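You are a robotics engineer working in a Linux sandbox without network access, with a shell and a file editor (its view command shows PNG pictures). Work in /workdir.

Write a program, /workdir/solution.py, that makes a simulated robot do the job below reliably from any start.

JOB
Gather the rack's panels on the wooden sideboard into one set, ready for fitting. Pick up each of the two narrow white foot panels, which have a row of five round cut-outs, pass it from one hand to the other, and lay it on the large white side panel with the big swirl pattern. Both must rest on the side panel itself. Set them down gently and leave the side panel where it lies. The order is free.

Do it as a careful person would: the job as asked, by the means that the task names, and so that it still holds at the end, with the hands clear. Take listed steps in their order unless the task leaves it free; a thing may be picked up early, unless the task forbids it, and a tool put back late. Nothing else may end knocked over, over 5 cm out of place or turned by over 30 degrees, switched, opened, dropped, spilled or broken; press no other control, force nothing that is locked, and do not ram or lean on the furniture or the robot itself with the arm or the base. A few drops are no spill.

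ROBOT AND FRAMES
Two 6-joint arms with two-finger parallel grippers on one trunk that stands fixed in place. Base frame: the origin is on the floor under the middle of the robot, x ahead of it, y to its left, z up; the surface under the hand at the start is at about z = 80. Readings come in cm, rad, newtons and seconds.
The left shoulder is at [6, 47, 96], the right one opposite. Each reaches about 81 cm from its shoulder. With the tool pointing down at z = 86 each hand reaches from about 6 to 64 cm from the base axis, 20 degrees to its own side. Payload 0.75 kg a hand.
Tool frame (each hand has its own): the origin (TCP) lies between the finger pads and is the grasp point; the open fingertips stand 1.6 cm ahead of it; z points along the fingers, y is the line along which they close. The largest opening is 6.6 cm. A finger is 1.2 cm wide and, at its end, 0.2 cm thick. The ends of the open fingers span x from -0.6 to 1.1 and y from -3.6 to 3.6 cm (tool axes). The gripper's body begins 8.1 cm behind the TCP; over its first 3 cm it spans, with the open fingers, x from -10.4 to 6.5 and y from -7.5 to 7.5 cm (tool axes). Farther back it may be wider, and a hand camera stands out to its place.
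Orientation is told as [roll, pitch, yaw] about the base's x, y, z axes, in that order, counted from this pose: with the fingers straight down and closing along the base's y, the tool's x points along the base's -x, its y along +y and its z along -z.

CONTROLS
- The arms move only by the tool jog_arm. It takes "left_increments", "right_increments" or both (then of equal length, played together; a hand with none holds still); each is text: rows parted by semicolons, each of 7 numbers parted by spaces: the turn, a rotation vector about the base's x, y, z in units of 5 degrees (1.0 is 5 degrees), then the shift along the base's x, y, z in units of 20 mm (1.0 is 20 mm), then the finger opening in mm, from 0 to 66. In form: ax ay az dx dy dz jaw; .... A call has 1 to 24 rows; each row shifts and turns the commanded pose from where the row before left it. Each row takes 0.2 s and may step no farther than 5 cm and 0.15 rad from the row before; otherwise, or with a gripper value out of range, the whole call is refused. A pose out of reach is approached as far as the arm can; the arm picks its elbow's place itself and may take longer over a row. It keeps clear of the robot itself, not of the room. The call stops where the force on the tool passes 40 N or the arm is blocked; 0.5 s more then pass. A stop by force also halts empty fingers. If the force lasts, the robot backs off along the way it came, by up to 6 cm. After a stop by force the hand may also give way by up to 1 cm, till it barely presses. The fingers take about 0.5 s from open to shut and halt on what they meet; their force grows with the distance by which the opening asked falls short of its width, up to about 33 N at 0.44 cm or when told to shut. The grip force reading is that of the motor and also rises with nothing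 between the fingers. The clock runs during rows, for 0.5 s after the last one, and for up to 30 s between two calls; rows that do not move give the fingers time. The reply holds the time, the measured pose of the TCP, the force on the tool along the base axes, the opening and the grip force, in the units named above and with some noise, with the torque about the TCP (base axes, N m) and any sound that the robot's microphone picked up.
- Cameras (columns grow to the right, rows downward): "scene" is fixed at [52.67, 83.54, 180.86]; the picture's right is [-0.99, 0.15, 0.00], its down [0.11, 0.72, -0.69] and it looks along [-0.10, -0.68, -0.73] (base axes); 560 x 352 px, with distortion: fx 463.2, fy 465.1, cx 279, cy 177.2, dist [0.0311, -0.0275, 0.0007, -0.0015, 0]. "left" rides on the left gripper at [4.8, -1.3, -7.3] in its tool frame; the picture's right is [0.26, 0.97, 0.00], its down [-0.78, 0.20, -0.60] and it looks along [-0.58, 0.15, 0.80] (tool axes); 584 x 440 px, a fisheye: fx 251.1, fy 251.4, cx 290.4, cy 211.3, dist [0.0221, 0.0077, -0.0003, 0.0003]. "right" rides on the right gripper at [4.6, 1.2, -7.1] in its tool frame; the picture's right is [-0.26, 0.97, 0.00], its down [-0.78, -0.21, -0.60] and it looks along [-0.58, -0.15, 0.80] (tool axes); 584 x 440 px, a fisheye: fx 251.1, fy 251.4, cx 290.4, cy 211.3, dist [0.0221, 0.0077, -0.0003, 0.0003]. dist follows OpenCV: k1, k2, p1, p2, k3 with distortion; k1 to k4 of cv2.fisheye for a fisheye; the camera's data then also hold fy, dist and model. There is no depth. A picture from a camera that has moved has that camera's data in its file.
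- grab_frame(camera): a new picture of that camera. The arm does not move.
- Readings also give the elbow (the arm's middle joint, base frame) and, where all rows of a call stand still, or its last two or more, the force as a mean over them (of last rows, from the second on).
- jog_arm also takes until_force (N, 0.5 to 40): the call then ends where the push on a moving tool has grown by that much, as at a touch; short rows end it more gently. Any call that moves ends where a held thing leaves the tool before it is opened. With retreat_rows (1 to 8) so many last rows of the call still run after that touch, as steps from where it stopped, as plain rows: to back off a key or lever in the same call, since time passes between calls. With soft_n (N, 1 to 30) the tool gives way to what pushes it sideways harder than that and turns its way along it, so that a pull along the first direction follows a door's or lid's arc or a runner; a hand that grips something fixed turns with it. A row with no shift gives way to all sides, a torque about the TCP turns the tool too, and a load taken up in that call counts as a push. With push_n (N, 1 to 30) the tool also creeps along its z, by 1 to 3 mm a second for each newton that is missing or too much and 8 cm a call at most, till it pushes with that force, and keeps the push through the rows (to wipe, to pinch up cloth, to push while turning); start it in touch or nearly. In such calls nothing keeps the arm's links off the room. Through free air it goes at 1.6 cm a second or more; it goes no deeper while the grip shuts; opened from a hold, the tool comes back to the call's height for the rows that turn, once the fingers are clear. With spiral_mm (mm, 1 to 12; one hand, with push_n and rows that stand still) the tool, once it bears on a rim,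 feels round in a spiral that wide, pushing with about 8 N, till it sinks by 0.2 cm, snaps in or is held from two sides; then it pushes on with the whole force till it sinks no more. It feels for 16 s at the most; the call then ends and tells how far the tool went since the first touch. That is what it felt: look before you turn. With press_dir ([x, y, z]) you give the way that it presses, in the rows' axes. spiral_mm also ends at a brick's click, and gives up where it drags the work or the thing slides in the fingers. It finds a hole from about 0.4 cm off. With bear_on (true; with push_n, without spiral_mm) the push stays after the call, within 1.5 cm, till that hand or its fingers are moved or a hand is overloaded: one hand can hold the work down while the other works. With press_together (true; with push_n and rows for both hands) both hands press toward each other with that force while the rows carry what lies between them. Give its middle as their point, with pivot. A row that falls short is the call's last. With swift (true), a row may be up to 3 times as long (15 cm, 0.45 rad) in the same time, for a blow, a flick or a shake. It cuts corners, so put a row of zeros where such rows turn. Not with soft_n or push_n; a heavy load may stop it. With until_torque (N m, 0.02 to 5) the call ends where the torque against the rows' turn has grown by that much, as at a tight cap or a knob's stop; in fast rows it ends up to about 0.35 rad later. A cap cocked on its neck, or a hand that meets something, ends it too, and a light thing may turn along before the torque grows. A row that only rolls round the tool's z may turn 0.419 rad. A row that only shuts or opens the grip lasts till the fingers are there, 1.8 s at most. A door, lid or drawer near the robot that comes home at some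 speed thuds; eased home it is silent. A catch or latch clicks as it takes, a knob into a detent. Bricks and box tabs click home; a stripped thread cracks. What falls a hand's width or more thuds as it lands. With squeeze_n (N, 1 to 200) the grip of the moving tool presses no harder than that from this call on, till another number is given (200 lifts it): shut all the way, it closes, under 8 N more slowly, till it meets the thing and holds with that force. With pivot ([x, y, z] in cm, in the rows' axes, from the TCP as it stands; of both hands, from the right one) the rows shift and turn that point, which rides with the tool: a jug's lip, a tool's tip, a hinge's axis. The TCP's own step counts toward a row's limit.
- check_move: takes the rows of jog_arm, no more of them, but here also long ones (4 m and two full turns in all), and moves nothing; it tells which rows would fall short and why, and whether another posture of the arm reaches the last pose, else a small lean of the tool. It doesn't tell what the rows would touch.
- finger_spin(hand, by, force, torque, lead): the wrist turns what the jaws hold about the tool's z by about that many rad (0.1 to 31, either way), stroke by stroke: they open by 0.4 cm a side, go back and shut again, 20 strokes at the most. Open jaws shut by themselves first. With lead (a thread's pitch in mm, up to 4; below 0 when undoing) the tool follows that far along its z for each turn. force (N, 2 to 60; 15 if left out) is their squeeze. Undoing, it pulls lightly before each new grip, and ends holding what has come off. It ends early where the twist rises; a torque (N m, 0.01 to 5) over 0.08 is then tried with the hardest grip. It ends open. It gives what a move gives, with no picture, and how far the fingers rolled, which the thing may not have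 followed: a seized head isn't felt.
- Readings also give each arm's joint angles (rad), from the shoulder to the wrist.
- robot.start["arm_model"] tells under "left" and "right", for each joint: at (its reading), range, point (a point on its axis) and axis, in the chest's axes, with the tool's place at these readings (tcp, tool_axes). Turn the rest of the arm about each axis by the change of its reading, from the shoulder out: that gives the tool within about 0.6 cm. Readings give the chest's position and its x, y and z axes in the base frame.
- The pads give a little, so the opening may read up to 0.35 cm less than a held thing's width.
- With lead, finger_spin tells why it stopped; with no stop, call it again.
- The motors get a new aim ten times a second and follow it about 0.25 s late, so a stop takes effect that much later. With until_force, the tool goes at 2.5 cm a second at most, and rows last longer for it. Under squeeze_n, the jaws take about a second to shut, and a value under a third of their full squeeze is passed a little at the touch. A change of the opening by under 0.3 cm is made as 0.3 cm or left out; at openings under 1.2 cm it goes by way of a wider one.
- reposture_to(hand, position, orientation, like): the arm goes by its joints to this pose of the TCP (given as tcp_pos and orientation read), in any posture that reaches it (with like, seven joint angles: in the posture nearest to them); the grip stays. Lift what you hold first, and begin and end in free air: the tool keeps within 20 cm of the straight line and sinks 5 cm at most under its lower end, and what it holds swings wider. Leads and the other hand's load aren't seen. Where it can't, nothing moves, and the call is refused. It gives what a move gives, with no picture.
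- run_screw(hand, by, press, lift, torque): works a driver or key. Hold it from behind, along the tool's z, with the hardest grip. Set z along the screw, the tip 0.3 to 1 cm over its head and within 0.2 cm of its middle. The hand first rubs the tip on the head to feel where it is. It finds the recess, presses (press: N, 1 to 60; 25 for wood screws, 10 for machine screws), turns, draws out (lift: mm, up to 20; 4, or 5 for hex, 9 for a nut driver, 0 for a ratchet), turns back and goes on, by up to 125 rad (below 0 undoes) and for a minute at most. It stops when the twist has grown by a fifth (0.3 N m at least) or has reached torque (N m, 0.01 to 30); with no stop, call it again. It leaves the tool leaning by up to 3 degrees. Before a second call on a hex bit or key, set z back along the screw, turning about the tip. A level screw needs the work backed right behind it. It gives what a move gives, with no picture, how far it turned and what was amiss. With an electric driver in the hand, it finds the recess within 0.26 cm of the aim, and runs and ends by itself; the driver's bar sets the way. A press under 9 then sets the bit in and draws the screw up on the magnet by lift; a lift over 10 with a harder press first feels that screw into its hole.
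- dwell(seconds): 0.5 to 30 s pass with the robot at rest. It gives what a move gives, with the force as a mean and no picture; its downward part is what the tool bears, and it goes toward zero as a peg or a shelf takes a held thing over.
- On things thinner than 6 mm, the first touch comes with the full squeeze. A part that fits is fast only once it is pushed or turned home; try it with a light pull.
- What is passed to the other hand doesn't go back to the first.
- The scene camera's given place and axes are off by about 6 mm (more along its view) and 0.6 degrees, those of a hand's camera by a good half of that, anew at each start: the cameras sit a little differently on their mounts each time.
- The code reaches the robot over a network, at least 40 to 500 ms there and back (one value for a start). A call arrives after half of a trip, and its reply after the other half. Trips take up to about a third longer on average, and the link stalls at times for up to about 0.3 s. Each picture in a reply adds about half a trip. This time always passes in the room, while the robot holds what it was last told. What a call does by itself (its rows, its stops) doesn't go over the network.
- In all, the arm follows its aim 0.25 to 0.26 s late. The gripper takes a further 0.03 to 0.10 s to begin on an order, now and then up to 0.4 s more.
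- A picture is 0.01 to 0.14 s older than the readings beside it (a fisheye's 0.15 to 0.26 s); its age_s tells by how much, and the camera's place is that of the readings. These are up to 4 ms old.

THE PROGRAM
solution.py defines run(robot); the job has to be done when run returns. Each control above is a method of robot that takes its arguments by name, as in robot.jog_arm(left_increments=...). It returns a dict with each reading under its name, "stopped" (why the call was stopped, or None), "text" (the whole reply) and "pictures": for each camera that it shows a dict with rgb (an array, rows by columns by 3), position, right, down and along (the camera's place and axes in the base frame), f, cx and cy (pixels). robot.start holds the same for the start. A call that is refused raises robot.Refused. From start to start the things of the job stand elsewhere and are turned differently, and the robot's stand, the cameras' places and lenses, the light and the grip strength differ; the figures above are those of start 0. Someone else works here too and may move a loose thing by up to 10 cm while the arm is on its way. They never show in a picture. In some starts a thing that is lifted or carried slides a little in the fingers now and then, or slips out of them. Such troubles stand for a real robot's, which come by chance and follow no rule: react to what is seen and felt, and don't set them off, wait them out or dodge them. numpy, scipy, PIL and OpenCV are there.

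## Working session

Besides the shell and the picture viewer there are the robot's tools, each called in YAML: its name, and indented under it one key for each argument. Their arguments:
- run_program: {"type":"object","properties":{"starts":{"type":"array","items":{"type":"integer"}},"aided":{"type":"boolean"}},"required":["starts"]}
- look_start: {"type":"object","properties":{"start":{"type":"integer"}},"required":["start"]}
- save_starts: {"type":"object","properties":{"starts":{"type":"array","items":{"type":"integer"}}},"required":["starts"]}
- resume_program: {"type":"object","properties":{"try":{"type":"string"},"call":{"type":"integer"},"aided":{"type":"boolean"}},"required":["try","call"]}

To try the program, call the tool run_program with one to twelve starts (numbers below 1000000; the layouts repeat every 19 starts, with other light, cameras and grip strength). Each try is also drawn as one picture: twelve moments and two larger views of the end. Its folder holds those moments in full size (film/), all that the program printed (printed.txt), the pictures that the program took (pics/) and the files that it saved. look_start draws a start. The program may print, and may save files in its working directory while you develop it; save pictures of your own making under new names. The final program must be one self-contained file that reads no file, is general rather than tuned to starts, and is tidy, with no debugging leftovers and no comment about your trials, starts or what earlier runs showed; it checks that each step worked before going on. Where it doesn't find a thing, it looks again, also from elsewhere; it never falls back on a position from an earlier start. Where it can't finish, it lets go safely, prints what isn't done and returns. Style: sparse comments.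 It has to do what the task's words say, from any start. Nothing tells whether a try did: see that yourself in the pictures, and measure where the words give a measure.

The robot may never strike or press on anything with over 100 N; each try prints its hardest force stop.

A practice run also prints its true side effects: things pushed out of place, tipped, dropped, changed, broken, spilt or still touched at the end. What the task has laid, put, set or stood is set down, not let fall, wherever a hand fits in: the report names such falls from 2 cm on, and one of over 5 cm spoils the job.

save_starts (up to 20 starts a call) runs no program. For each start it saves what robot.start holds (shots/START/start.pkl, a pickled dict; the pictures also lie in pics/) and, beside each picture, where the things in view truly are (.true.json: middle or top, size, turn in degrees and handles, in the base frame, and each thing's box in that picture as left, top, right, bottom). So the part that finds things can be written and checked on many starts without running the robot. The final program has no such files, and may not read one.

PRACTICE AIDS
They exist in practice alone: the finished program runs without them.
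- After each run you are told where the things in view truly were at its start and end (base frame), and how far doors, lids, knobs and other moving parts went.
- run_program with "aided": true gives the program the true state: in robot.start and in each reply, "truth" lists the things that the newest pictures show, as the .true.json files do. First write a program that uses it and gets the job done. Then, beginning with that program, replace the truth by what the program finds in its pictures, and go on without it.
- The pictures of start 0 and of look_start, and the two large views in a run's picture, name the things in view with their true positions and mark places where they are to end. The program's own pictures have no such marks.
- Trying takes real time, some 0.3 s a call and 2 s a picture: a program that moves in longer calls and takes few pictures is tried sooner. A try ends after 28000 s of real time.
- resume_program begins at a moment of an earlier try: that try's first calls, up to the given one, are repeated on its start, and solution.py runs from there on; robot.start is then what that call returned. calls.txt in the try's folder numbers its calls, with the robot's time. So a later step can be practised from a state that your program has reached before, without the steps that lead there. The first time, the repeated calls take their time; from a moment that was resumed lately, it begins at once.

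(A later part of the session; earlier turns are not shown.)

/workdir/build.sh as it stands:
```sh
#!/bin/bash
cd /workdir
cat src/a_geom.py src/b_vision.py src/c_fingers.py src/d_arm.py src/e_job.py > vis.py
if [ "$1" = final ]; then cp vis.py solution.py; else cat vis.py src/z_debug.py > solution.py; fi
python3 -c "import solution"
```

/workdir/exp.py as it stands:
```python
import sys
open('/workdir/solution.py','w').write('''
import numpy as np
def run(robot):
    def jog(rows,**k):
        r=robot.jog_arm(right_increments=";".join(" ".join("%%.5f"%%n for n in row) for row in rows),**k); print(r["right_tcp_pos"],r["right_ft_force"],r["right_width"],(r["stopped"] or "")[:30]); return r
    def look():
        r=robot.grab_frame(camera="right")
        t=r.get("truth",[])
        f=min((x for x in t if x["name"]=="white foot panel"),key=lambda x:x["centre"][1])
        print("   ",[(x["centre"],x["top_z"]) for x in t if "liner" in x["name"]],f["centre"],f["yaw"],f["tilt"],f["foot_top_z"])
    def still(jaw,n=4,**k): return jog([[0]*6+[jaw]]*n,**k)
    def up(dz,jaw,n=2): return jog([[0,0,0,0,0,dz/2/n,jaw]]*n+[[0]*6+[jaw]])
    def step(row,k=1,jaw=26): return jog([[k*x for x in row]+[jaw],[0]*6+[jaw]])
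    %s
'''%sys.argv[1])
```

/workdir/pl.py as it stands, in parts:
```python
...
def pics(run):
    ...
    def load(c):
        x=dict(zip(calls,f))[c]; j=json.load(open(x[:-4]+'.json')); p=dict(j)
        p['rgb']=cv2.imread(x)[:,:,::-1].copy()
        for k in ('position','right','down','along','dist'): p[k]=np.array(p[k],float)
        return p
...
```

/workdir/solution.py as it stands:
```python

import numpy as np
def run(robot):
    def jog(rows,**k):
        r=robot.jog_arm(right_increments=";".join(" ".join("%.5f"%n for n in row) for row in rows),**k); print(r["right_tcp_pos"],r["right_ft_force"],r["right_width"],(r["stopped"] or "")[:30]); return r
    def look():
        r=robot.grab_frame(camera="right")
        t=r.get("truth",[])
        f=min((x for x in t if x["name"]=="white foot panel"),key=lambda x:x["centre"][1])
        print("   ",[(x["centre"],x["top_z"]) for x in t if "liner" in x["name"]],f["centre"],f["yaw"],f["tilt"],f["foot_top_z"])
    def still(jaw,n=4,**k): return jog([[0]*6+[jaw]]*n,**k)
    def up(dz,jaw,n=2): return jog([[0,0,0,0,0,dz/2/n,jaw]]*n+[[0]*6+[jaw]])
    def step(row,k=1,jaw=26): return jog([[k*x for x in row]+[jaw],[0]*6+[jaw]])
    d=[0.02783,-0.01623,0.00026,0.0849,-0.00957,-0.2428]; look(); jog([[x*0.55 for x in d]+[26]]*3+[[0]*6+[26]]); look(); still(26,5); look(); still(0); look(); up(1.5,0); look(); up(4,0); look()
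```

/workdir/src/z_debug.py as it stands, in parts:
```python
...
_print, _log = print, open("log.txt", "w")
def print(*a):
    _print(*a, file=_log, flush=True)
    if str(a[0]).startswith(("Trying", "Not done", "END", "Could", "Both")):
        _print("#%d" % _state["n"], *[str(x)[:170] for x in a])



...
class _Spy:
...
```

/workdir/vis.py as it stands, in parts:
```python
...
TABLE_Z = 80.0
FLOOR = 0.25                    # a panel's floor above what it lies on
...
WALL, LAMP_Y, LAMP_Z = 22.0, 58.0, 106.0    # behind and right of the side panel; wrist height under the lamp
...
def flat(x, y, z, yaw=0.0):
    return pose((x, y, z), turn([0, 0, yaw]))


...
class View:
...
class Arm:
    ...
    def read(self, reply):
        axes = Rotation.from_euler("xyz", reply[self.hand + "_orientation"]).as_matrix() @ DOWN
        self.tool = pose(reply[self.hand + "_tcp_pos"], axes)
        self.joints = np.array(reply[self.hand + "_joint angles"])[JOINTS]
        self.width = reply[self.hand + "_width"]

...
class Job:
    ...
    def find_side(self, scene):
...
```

View /workdir/tmp/a.png

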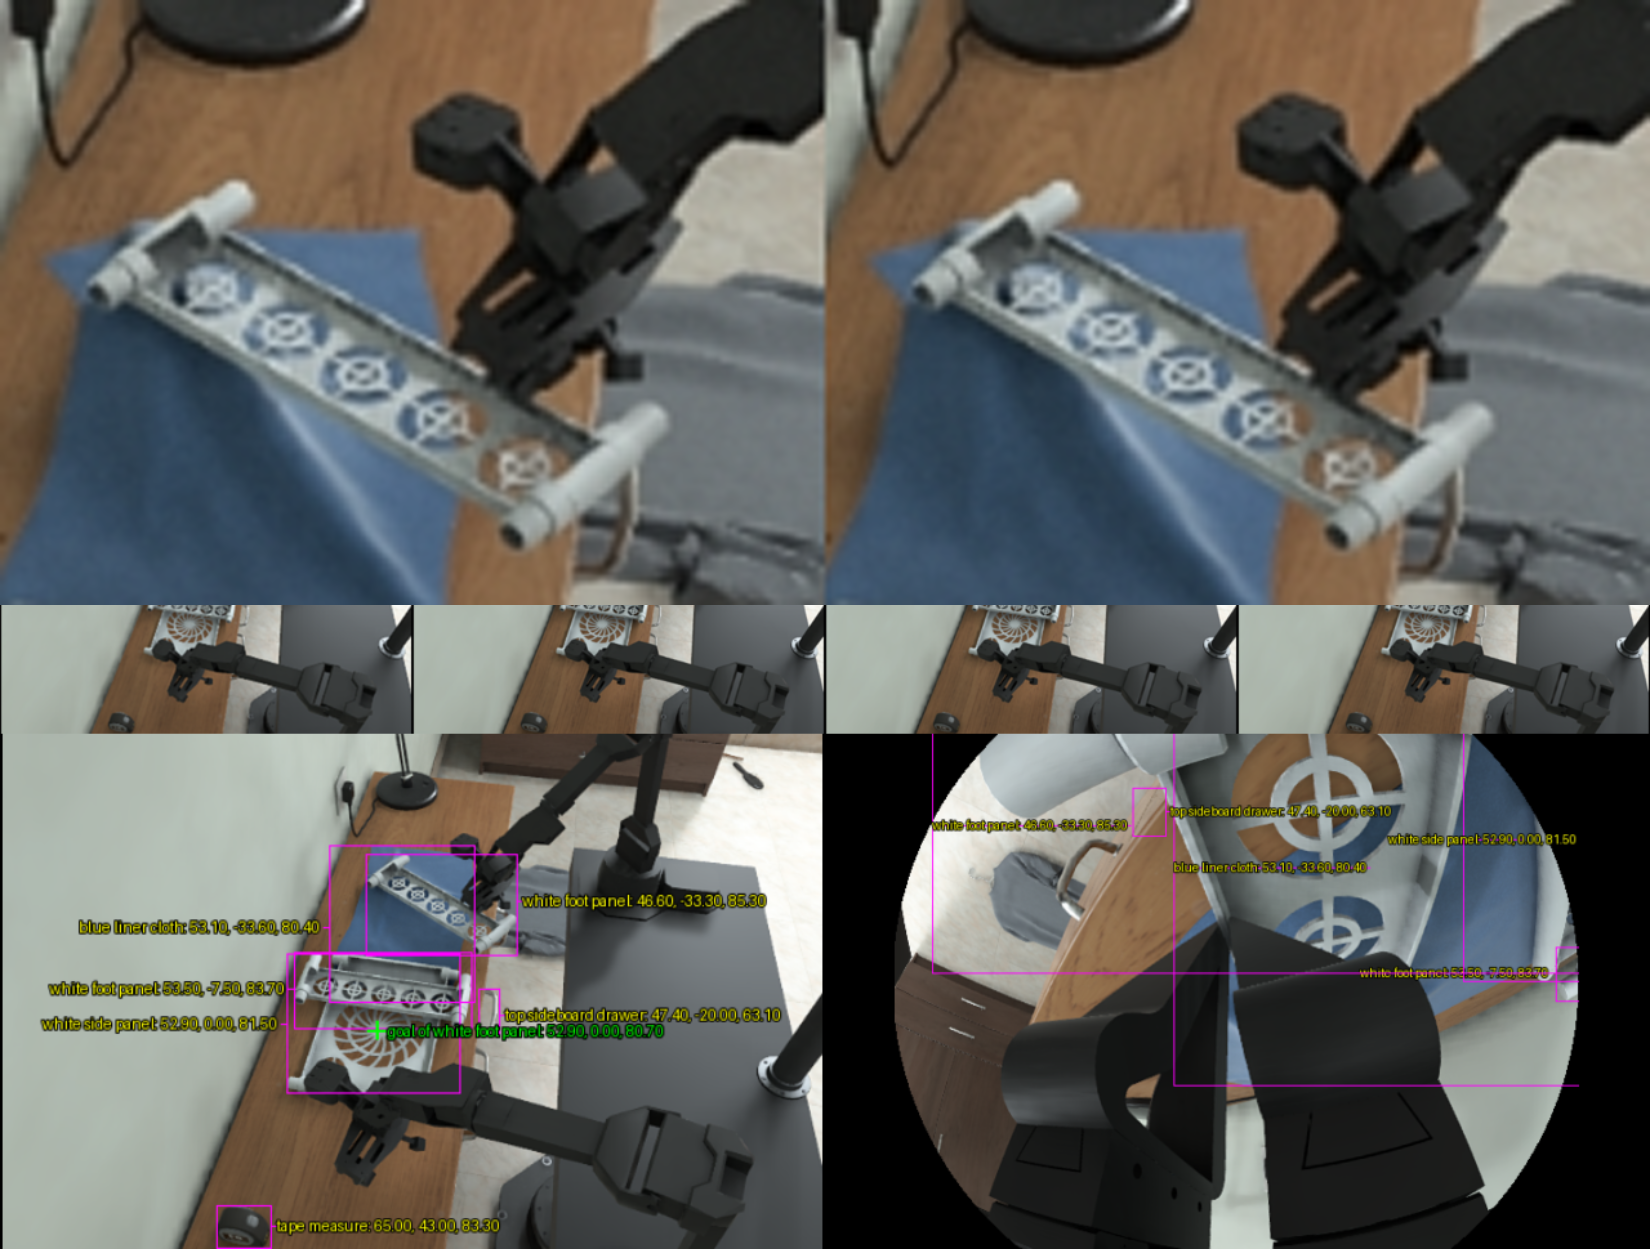

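```bash
cd /workdir && python3 - <<'E'
import sys; sys.path.insert(0,'.')
from pl import *
ims=[]
for run,cs in (('023_start79',(76,78)),('015_start212',(84,86))):
    L=pics(run)
    for c in cs: ims.append(cv2.resize(L(c)['rgb'][0:330,80:500,::-1],None,fx=2,fy=2,interpolation=cv2.INTER_CUBIC))
cv2.imwrite('tmp/a.png',np.vstack([np.hstack(ims[:2]),np.hstack(ims[2:])]))
E
```

```text
(no output)
```

View /workdir/tmp/a.png

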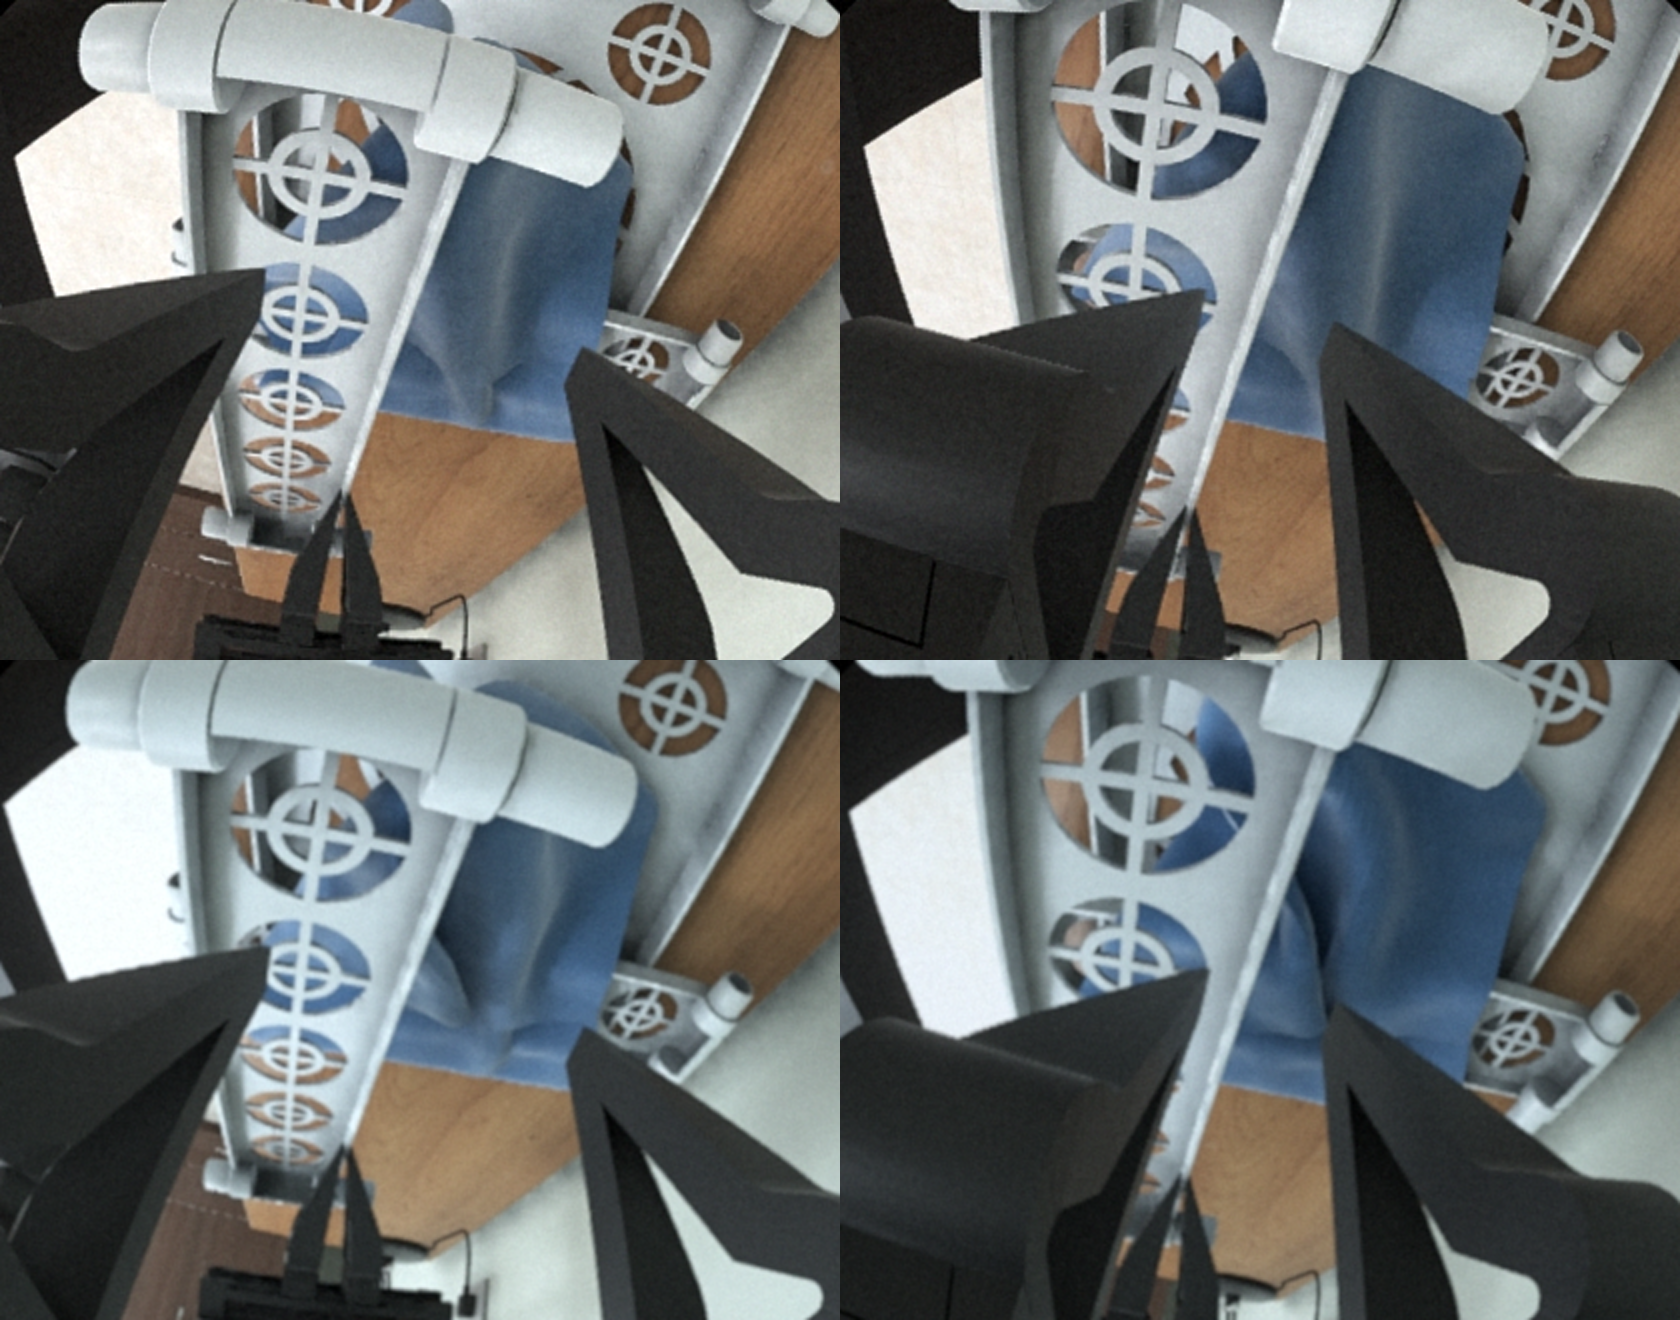

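```bash
cd /workdir && python3 - <<'E'
s=open('exp.py').read()
s=s.replace('''    %s
''','''    def mv(u,v,dz=0,jaw=0,size=1.0):
        d=np.array([0.87*u+0.48*v,-0.48*u+0.87*v,dz]); n=int(np.linalg.norm(d)/size)+1
        return jog([[0,0,0,*(d/2/n),jaw]]*n+[[0]*6+[jaw]])
    def rot(u,v,w=0,jaw=0):
        d=np.array([0.87*u+0.48*v,-0.48*u+0.87*v,w]); n=int(np.linalg.norm(d)/6)+1
        return jog([[*(d/5/n),0,0,0,jaw]]*n+[[0]*6+[jaw]])
    %s
''')
open('exp.py','w').write(s)
E
python3 exp.py 'mv(0,0,4); look(); mv(0,-4); look(); mv(0,8); look(); mv(0,-4); look(); mv(4,0); look(); mv(-8,0); look(); mv(4,0); look(); mv(0,0,4); look()'
```

```text
(no output)
```

resume_program:
  try: "015_start212"
  call: 79
  aided: true

```text
start 212: the program ran to its end; ended at 163 s after 16 calls; force stops 0; side effects: foot panel is still touched; picture: runs/026_start212/film.png
truly, at the start (base frame, cm): white foot panel middle [53.0, 25.5, 81.4], turned 90.0 degrees; white side panel middle [53.0, 0.0, 81.5], turned 180.0 degrees; white foot panel middle [47.3, -33.1, 81.5], turned -123.0 degrees; blue liner cloth middle [53.0, -33.9, 80.1], its own corners [[66.2, -58.6, 80.1], [65.8, -10.7, 80.1], [40.1, -9.7, 80.1], [40.5, -57.6, 80.1]], 100% lying open; top sideboard drawer middle [47.4, -20.0, 63.1], slid to 0.0 (shut 0.0, open 28.8); tape measure middle [65.0, 43.0, 83.3], turned 180.0 degrees
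truly, at the end (base frame, cm): white foot panel middle [53.5, -7.5, 83.6], turned -91.0 degrees; white side panel middle [52.9, 0.0, 81.5], turned -180.0 degrees; white foot panel middle [46.9, -32.9, 87.9], turned -122.0 degrees; blue liner cloth middle [55.6, -32.6, 80.7], its own corners [[71.5, -48.7, 80.1], [65.8, -10.5, 80.1], [40.3, -10.6, 80.1], [47.5, -56.9, 80.1]], 87% lying open; tape measure middle [65.0, 43.0, 83.3], turned 180.0 degrees; top sideboard drawer middle [47.4, -20.0, 63.1], slid to 0.0 (shut 0.0, open 28.8)
truly, parts that move: top sideboard drawer slides from 0 (shut) to 288 (open) mm: 0 at the start, 0 to 0 on the way, 0 at the end
[38.05, -30.04, 85.3] [0.7, 0.7, -10.6] 0.23 
    [([53.1, -33.7, 80.2], 82.8)] [46.9, -33.3, 84.2] -122.0 1 [82.4, 85.9]
[36.33, -33.19, 85.82] [9.7, 9.8, -5.7] 0.23 
    [([53.1, -33.8, 80.4], 83.3)] [45.2, -36.3, 84.7] -122.0 1 [83.0, 86.4]
[40.11, -26.48, 86.38] [-9.8, -9.5, 0.4] 0.23 
    [([54.4, -32.8, 80.4], 84.0)] [49.0, -29.7, 85.3] -122.0 1 [83.6, 86.9]
[38.2, -29.82, 85.47] [10.0, 10.1, -5.2] 0.23 
    [([54.3, -32.8, 80.2], 83.0)] [47.1, -33.1, 84.3] -122.0 1 [82.6, 86.1]
[41.61, -31.67, 86.36] [-10.6, -5.3, 2.5] 0.23 
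    [([56.3, -33.1, 80.6], 84.1)] [50.5, -34.8, 85.3] -122.0 1 [83.5, 87.0]
[34.86, -27.9, 85.66] [10.4, 8.2, -8.8] 0.23 
    [([55.4, -32.5, 80.5], 84.9)] [43.8, -31.2, 84.6] -122.0 1 [82.9, 86.2]
[38.09, -29.87, 86.45] [-9.5, -5.3, 2.0] 0.23 
    [([55.6, -32.6, 80.4], 84.4)] [47.0, -33.1, 85.4] -122.0 1 [83.9, 87.0]
[38.07, -29.89, 89.18] [0.0, 1.0, -10.6] 0.23 
    [([55.6, -32.6, 80.7], 86.4)] [46.9, -32.9, 87.9] -122.0 2 [86.0, 89.7]
```

```bash
cd /workdir && python3 exp.py 'd=[0.02783,-0.01623,0.00026,0.0849,-0.00957,-0.2428]; mv(0,1.0,0,26); look(); jog([[x*0.7 for x in d]+[26]]*3+[[0]*6+[26]]); look(); still(0); look(); up(1.5,0); look(); up(4,0); look()'
```

```text
(no output)
```

resume_program:
  try: "015_start212"
  call: 74
  aided: true

```text
start 212: the program ran to its end; ended at 147 s after 10 calls; force stops 0; side effects: foot panel is still touched; picture: runs/027_start212/film.png
truly, at the start (base frame, cm): white foot panel middle [53.0, 25.5, 81.4], turned 90.0 degrees; white side panel middle [53.0, 0.0, 81.5], turned 180.0 degrees; white foot panel middle [47.3, -33.1, 81.5], turned -123.0 degrees; blue liner cloth middle [53.0, -33.9, 80.1], its own corners [[66.2, -58.6, 80.1], [65.8, -10.7, 80.1], [40.1, -9.7, 80.1], [40.5, -57.6, 80.1]], 100% lying open; top sideboard drawer middle [47.4, -20.0, 63.1], slid to 0.0 (shut 0.0, open 28.8); tape measure middle [65.0, 43.0, 83.3], turned 180.0 degrees
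truly, at the end (base frame, cm): white foot panel middle [53.5, -7.5, 83.6], turned -91.0 degrees; white side panel middle [52.9, 0.0, 81.5], turned -180.0 degrees; white foot panel middle [47.2, -32.5, 85.4], turned -123.0 degrees; blue liner cloth middle [53.2, -33.6, 80.4], its own corners [[67.4, -56.4, 80.1], [65.8, -10.7, 80.1], [40.1, -9.7, 80.1], [41.7, -57.6, 80.1]], 99% lying open; tape measure middle [65.0, 43.0, 83.3], turned 180.0 degrees; top sideboard drawer middle [47.4, -20.0, 63.1], slid to 0.0 (shut 0.0, open 28.8)
truly, parts that move: top sideboard drawer slides from 0 (shut) to 288 (open) mm: 0 at the start, 0 to 0 on the way, 0 at the end; middle sideboard drawer slides from 0 (shut) to 288 (open) mm: 0 at the start, 0 to 0 on the way, 0 at the end
[38.25, -29.02, 83.53] [-8.5, -8.8, 1.4] 2.58 
    [([53.0, -33.9, 80.1], 80.2)] [47.3, -33.1, 81.5] -123.0 0 [80.1, 83.0]
[38.5, -28.93, 82.59] [-6.4, -3.5, 4.8] 2.58 
    [([53.0, -33.9, 80.1], 80.2)] [47.3, -33.1, 81.5] -123.0 0 [80.1, 83.0]
[38.56, -28.97, 82.56] [-6.2, -2.6, 5.6] 0.23 
    [([53.0, -33.8, 80.1], 80.4)] [47.6, -32.7, 81.5] -124.0 0 [80.1, 83.0]
[38.26, -29.15, 82.8] [1.5, 1.5, -9.6] 0.23 
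    [([53.0, -33.8, 80.1], 80.8)] [47.3, -32.7, 81.7] -123.0 1 [80.0, 83.3]
[38.25, -29.15, 86.76] [0.3, 0.8, -10.2] 0.23 
    [([53.2, -33.6, 80.4], 84.0)] [47.1, -32.5, 85.4] -123.0 2 [83.4, 87.3]
```

```bash
cd /workdir && python3 exp.py 'd=[0.02783,-0.01623,0.00026,0.0849,-0.00957,-0.2428]; jog([[x*0.55 for x in d]+[26]]*3+[[0]*6+[26]]); look(); still(8); look(); mv(0,1.0,0,8,0.3); look(); mv(0,0.5,0,8,0.3); look(); mv(0,0.5,0,8,0.3); look(); mv(0,-2.5,0,8,0.3); look(); still(0); look(); up(1.5,0); look(); up(4,0); look()'
```

```text
(no output)
```

resume_program:
  try: "015_start212"
  call: 74
  aided: true

```text
start 212: the program ran to its end; ended at 156 s after 18 calls; force stops 0; side effects: foot panel is still touched; picture: runs/028_start212/film.png
truly, at the start (base frame, cm): white foot panel middle [53.0, 25.5, 81.4], turned 90.0 degrees; white side panel middle [53.0, 0.0, 81.5], turned 180.0 degrees; white foot panel middle [47.3, -33.1, 81.5], turned -123.0 degrees; blue liner cloth middle [53.0, -33.9, 80.1], its own corners [[66.2, -58.6, 80.1], [65.8, -10.7, 80.1], [40.1, -9.7, 80.1], [40.5, -57.6, 80.1]], 100% lying open; top sideboard drawer middle [47.4, -20.0, 63.1], slid to 0.0 (shut 0.0, open 28.8); tape measure middle [65.0, 43.0, 83.3], turned 180.0 degrees
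truly, at the end (base frame, cm): white foot panel middle [53.5, -7.5, 83.7], turned -91.0 degrees; white side panel middle [52.9, 0.0, 81.5], turned -180.0 degrees; white foot panel middle [46.5, -33.6, 85.9], turned -122.0 degrees; blue liner cloth middle [53.3, -33.5, 80.5], its own corners [[67.8, -55.9, 80.1], [65.8, -10.7, 80.1], [40.1, -9.7, 80.1], [42.1, -57.6, 80.1]], 98% lying open; tape measure middle [65.0, 43.0, 83.3], turned 180.0 degrees; top sideboard drawer middle [47.4, -20.0, 63.1], slid to 0.0 (shut 0.0, open 28.8)
truly, parts that move: top sideboard drawer slides from 0 (shut) to 288 (open) mm: 0 at the start, 0 to 0 on the way, 0 at the end; middle sideboard drawer slides from 0 (shut) to 288 (open) mm: 0 at the start, 0 to 0 on the way, 0 at the end
[38.02, -29.78, 82.87] [-3.9, -2.8, 4.9] 2.58 
    [([53.0, -33.9, 80.1], 80.2)] [47.3, -33.1, 81.5] -123.0 0 [80.1, 83.0]
[38.06, -29.75, 82.85] [-4.1, -1.6, 4.2] 0.8 
    [([53.0, -33.9, 80.1], 80.2)] [47.3, -33.1, 81.5] -123.0 0 [80.1, 83.0]
[38.46, -29.09, 82.68] [-8.1, -7.8, 3.1] 0.8 
    [([53.0, -33.9, 80.1], 80.2)] [47.4, -33.0, 81.5] -124.0 0 [80.1, 83.0]
[38.74, -28.66, 82.67] [-8.6, -8.4, 2.2] 0.8 
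    [([53.0, -33.9, 80.1], 80.2)] [47.6, -32.7, 81.5] -125.0 0 [80.1, 83.0]
[38.99, -28.21, 82.71] [-8.9, -8.4, 1.8] 0.8 
    [([53.0, -33.9, 80.1], 80.2)] [47.8, -32.4, 81.5] -126.0 0 [80.1, 83.0]
[37.95, -29.94, 82.4] [8.4, 9.4, 0.9] 0.84 
    [([53.0, -33.8, 80.1], 80.8)] [47.1, -33.5, 81.6] -123.0 1 [79.9, 83.3]
[37.88, -30.03, 82.34] [8.2, 9.3, 1.3] 0.23 
    [([53.0, -33.8, 80.1], 80.7)] [47.0, -33.6, 81.6] -123.0 1 [79.9, 83.3]
[37.48, -30.33, 82.97] [2.6, 2.4, -10.7] 0.23 
    [([53.0, -33.8, 80.1], 81.1)] [46.5, -33.8, 82.0] -122.0 0 [80.5, 83.5]
[37.43, -30.38, 86.97] [0.5, 0.3, -11.6] 0.23 
    [([53.3, -33.5, 80.5], 84.6)] [46.4, -33.6, 85.9] -122.0 1 [84.2, 87.6]
```

```bash
cd /workdir && cat > xres.py <<'E'
"""xres.py RUN 'code' : solution.py = program + harness that rebuilds the Job at a resumed moment"""
import sys,pickle,subprocess,numpy as np
subprocess.run('./build.sh',shell=True)
st=pickle.load(open('runs/%s/jogs.pkl'%sys.argv[1],'rb'))[0]
model={h:{k:np.array(v).tolist() for k,v in st['arm_model'][h].items()} for h in('left','right')}
open('solution.py','a').write('''

def run(robot):
    spy = _Spy(robot)
    start = dict(robot.dwell(seconds=0.5)); start["arm_model"] = %r
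    start["pictures"] = {c: robot.grab_frame(camera=c)["pictures"][c] for c in ("left", "right", "scene")}
    spy.start = start
    job = Job(spy); left, right = job.arms
    scene = View(start["pictures"]["scene"])
    job.side = flat(53, 0, TABLE_Z + FLOOR); job.wall_x = 53 + WALL; right.lamp_y = -LAMP_Y
    def look(cam="right"):
        t = robot.grab_frame(camera=cam).get("truth", [])
        f = min((x for x in t if x["name"] == "white foot panel"), key=lambda x: x["centre"][1])
        _print("   ", [(x["centre"], x["top_z"]) for x in t if "liner" in x["name"]], f["centre"], f["yaw"], f["tilt"], f["foot_top_z"])
    %s
'''%(model,sys.argv[2]))
E
python3 xres.py 015_start212 'job.loose=flat(47.3,-33.1,80.3,-0.57); job.pick(right); look(); right.follow([shifted(right.tool,[0,0,5])]); look()'; rm -f log.txt; head -66 runs/015_start212/calls.txt | cut -c1-90 | awk 'NR%1==0' | sed -n '1,66p' | paste - - | column -t | cut -c1-200 | head -40
```

```text
bash: column: command not found
```

resume_program:
  try: "015_start212"
  call: 3
  aided: true

```text
start 212: the program ran to its end; ended at 30 s after 20 calls; force stops 0; side effects: foot panel is still touched; picture: runs/029_start212/film.png
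truly, at the start (base frame, cm): white foot panel middle [53.0, 25.5, 81.4], turned 90.0 degrees; white side panel middle [53.0, 0.0, 81.5], turned 180.0 degrees; white foot panel middle [47.3, -33.1, 81.5], turned -123.0 degrees; blue liner cloth middle [53.0, -33.9, 80.1], its own corners [[66.2, -58.6, 80.1], [65.8, -10.7, 80.1], [40.1, -9.7, 80.1], [40.5, -57.6, 80.1]], 100% lying open; top sideboard drawer middle [47.4, -20.0, 63.1], slid to 0.0 (shut 0.0, open 28.8); tape measure middle [65.0, 43.0, 83.3], turned 180.0 degrees
truly, at the end (base frame, cm): white foot panel middle [53.0, 25.5, 81.4], turned 90.0 degrees; white side panel middle [53.0, 0.0, 81.5], turned 180.0 degrees; white foot panel middle [47.0, -32.7, 85.4], turned -123.0 degrees; blue liner cloth middle [53.0, -33.9, 80.1], its own corners [[66.2, -58.6, 80.1], [65.8, -10.7, 80.1], [40.1, -9.7, 80.1], [40.5, -57.6, 80.1]], 100% lying open; top sideboard drawer middle [47.4, -20.0, 63.1], slid to 0.0 (shut 0.0, open 28.8); tape measure middle [65.0, 43.0, 83.3], turned 180.0 degrees
truly, parts that move: top sideboard drawer slides from 0 (shut) to 288 (open) mm: 0 at the start, 0 to 0 on the way, 0 at the end; middle sideboard drawer slides from 0 (shut) to 288 (open) mm: 0 at the start, 0 to 0 on the way, 0 at the end
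    [([53.0, -33.8, 80.1], 80.3)] [47.3, -33.1, 81.5] -123.0 1 [80.1, 83.0]
    [([53.0, -33.9, 80.1], 80.2)] [47.0, -32.7, 85.4] -123.0 1 [83.6, 87.1]
```

resume_program:
  try: "015_start212"
  call: 66
  aided: true

```text
start 212: the program ran to its end; ended at 148 s after 20 calls; force stops 0; side effects: foot panel is still touched; picture: runs/030_start212/film.png
truly, at the start (base frame, cm): white foot panel middle [53.0, 25.5, 81.4], turned 90.0 degrees; white side panel middle [53.0, 0.0, 81.5], turned 180.0 degrees; white foot panel middle [47.3, -33.1, 81.5], turned -123.0 degrees; blue liner cloth middle [53.0, -33.9, 80.1], its own corners [[66.2, -58.6, 80.1], [65.8, -10.7, 80.1], [40.1, -9.7, 80.1], [40.5, -57.6, 80.1]], 100% lying open; top sideboard drawer middle [47.4, -20.0, 63.1], slid to 0.0 (shut 0.0, open 28.8); tape measure middle [65.0, 43.0, 83.3], turned 180.0 degrees
truly, at the end (base frame, cm): white foot panel middle [53.5, -7.5, 83.7], turned -91.0 degrees; white side panel middle [52.9, 0.0, 81.5], turned -180.0 degrees; white foot panel middle [47.1, -32.8, 85.2], turned -123.0 degrees; blue liner cloth middle [53.1, -33.8, 80.1], its own corners [[66.7, -58.3, 80.1], [65.8, -10.7, 80.1], [40.1, -9.7, 80.1], [40.9, -57.6, 80.1]], 100% lying open; tape measure middle [65.0, 43.0, 83.3], turned 180.0 degrees; top sideboard drawer middle [47.4, -20.0, 63.1], slid to 0.0 (shut 0.0, open 28.8)
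truly, parts that move: top sideboard drawer slides from 0 (shut) to 288 (open) mm: 0 at the start, 0 to 0 on the way, 0 at the end; left sideboard door turns from 0 (shut) to 108 (open) degrees: 0 at the start, 0 to 0 on the way, 0 at the end; middle sideboard drawer slides from 0 (shut) to 288 (open) mm: 0 at the start, 0 to 0 on the way, 0 at the end
    [([53.1, -33.8, 80.1], 80.3)] [47.5, -33.0, 81.6] -123.0 1 [79.9, 83.3]
    [([53.1, -33.8, 80.1], 80.3)] [47.1, -32.8, 85.2] -123.0 1 [83.5, 87.0]
```

```bash
cd /workdir && cat > tmp/depth.py <<'E'
import re,glob,sys,numpy as np
np.set_printoptions(suppress=True,precision=2,linewidth=200)
R={}
for f in sorted(sum((glob.glob('runs/%s*/log.txt'%r) for r in sys.argv[1:]),[])):
    L=open(f).read().splitlines(); seq=None
    for l in L:
        if l.startswith('== take'): seq=[]; key=(l.split()[2],'pass' if l.strip().endswith(('left','right')) else 'table'); z=None; err=None; tool=None
        elif l.startswith('== check_grip') and seq is not None:
            if len(seq)>=4: R.setdefault(key,[]).append((len(seq),*seq[-2],*seq[-1]))
            seq=None
        elif seq is not None:
            m=re.search(r'find FOOT.*?\[(\S+) (\S+) (\S+) \|',l)
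            if m: z=float(m[3])
            m=re.search(r'rows\d+ -> \[(.*?)\] F\[(.*?)\]',l)
            if m: F=float(m[2].split(',')[2])
            m=re.search(r'err \[([^\]]*)\]',l)
            if m: err=float(m[1].split()[2])
            m=re.search(r'off_grip \[([^\]]*)\]',l)
            if m: o=[float(x) for x in m[1].split()]; seq.append((o[2],z,err or 0,F))
for k,v in R.items():
    v=np.array(v); print(k,len(v),'looks',np.bincount(v[:,0].astype(int)))
    for name,x in (('h before',v[:,1]),('h final',v[:,5]),('dz panel',v[:,6]-v[:,2]),('err z',v[:,7]),('err z before',v[:,3]),('dF',v[:,8]-v[:,4])):
        print('   %-12s'%name,np.percentile(x,[0,10,50,90,100]))
E
python3 tmp/depth.py 010 011 012 015 023
```

```text
('left', 'table') 44 looks [ 0  0  0  0 44]
   h before     [1.1  1.28 1.47 1.58 1.75]
   h final      [0.13 0.15 0.18 0.21 0.24]
   dz panel     [-0.05 -0.02  0.01  0.05  0.08]
   err z        [0.14 0.15 0.21 0.24 0.27]
   err z before [-0.28 -0.18  0.03  0.13  0.25]
   dF           [-0.7   1.23  3.35  5.34  7.4 ]
('right', 'pass') 46 looks [ 0  0  0  0 40  2  0  1  0  0  1  0  0  0  0  0  2]
   h before     [0.57 0.77 1.46 2.36 7.12]
   h final      [0.2  0.23 0.29 0.35 7.69]
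   dz panel     [-0.59 -0.22 -0.08  0.02  0.31]
   err z        [-0.7  -0.13  0.13  0.28  0.92]
   err z before [-0.7  -0.56 -0.08  0.71  1.02]
   dF           [-8.5  -6.5  -1.6   2.15 10.3 ]
('right', 'table') 45 looks [ 0  0  0  0 45]
   h before     [1.13 1.3  1.46 1.6  1.83]
   h final      [0.12 0.14 0.17 0.21 0.23]
   dz panel     [-0.1  -0.06 -0.02  0.04  0.2 ]
   err z        [0.02 0.05 0.11 0.19 0.24]
   err z before [-0.28 -0.18 -0.04  0.06  0.35]
   dF           [-1.3   0.48  2.5   4.4   6.9 ]
('left', 'pass') 43 looks [ 0  0  0  0 43]
   h before     [0.67 1.1  1.46 1.68 2.51]
   h final      [0.16 0.19 0.24 0.31 0.39]
   dz panel     [-0.3  -0.24 -0.11 -0.02  0.03]
   err z        [-0.36 -0.16  0.08  0.2   0.35]
   err z before [-0.62 -0.36 -0.05  0.13  0.98]
   dF           [-9.8 -7.5 -2.2  5.1 11.1]
```

```bash
cd /workdir && cat > xrun.py <<'E'
"""xrun.py 'code' : solution.py = program + an experiment from the start"""
import sys,subprocess
subprocess.run('./build.sh',shell=True)
open('solution.py','a').write('''

def run(robot):
    spy = _Spy(robot)
    job = Job(spy); left, right = job.arms
    scene = View(robot.start["pictures"]["scene"])
    job.find_side(scene)
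    def look(cam="right"):
        t = robot.grab_frame(camera=cam).get("truth", [])
        f = min((x for x in t if x["name"] == "white foot panel"), key=lambda x: x["centre"][1])
        _print("   ", [(x["centre"], x["top_z"]) for x in t if "liner" in x["name"]], f["centre"], f["yaw"], f["tilt"], f["foot_top_z"])
    %s
'''%sys.argv[1])
E
python3 xrun.py 'job.park(right); job.loose=job.guess_foot(right,scene); job.pick(right); look("scene"); right.follow([shifted(right.tool,[0,0,10])],speed=3.0); look("scene")'; rm -f log.txt
```

```text
(no output)
```

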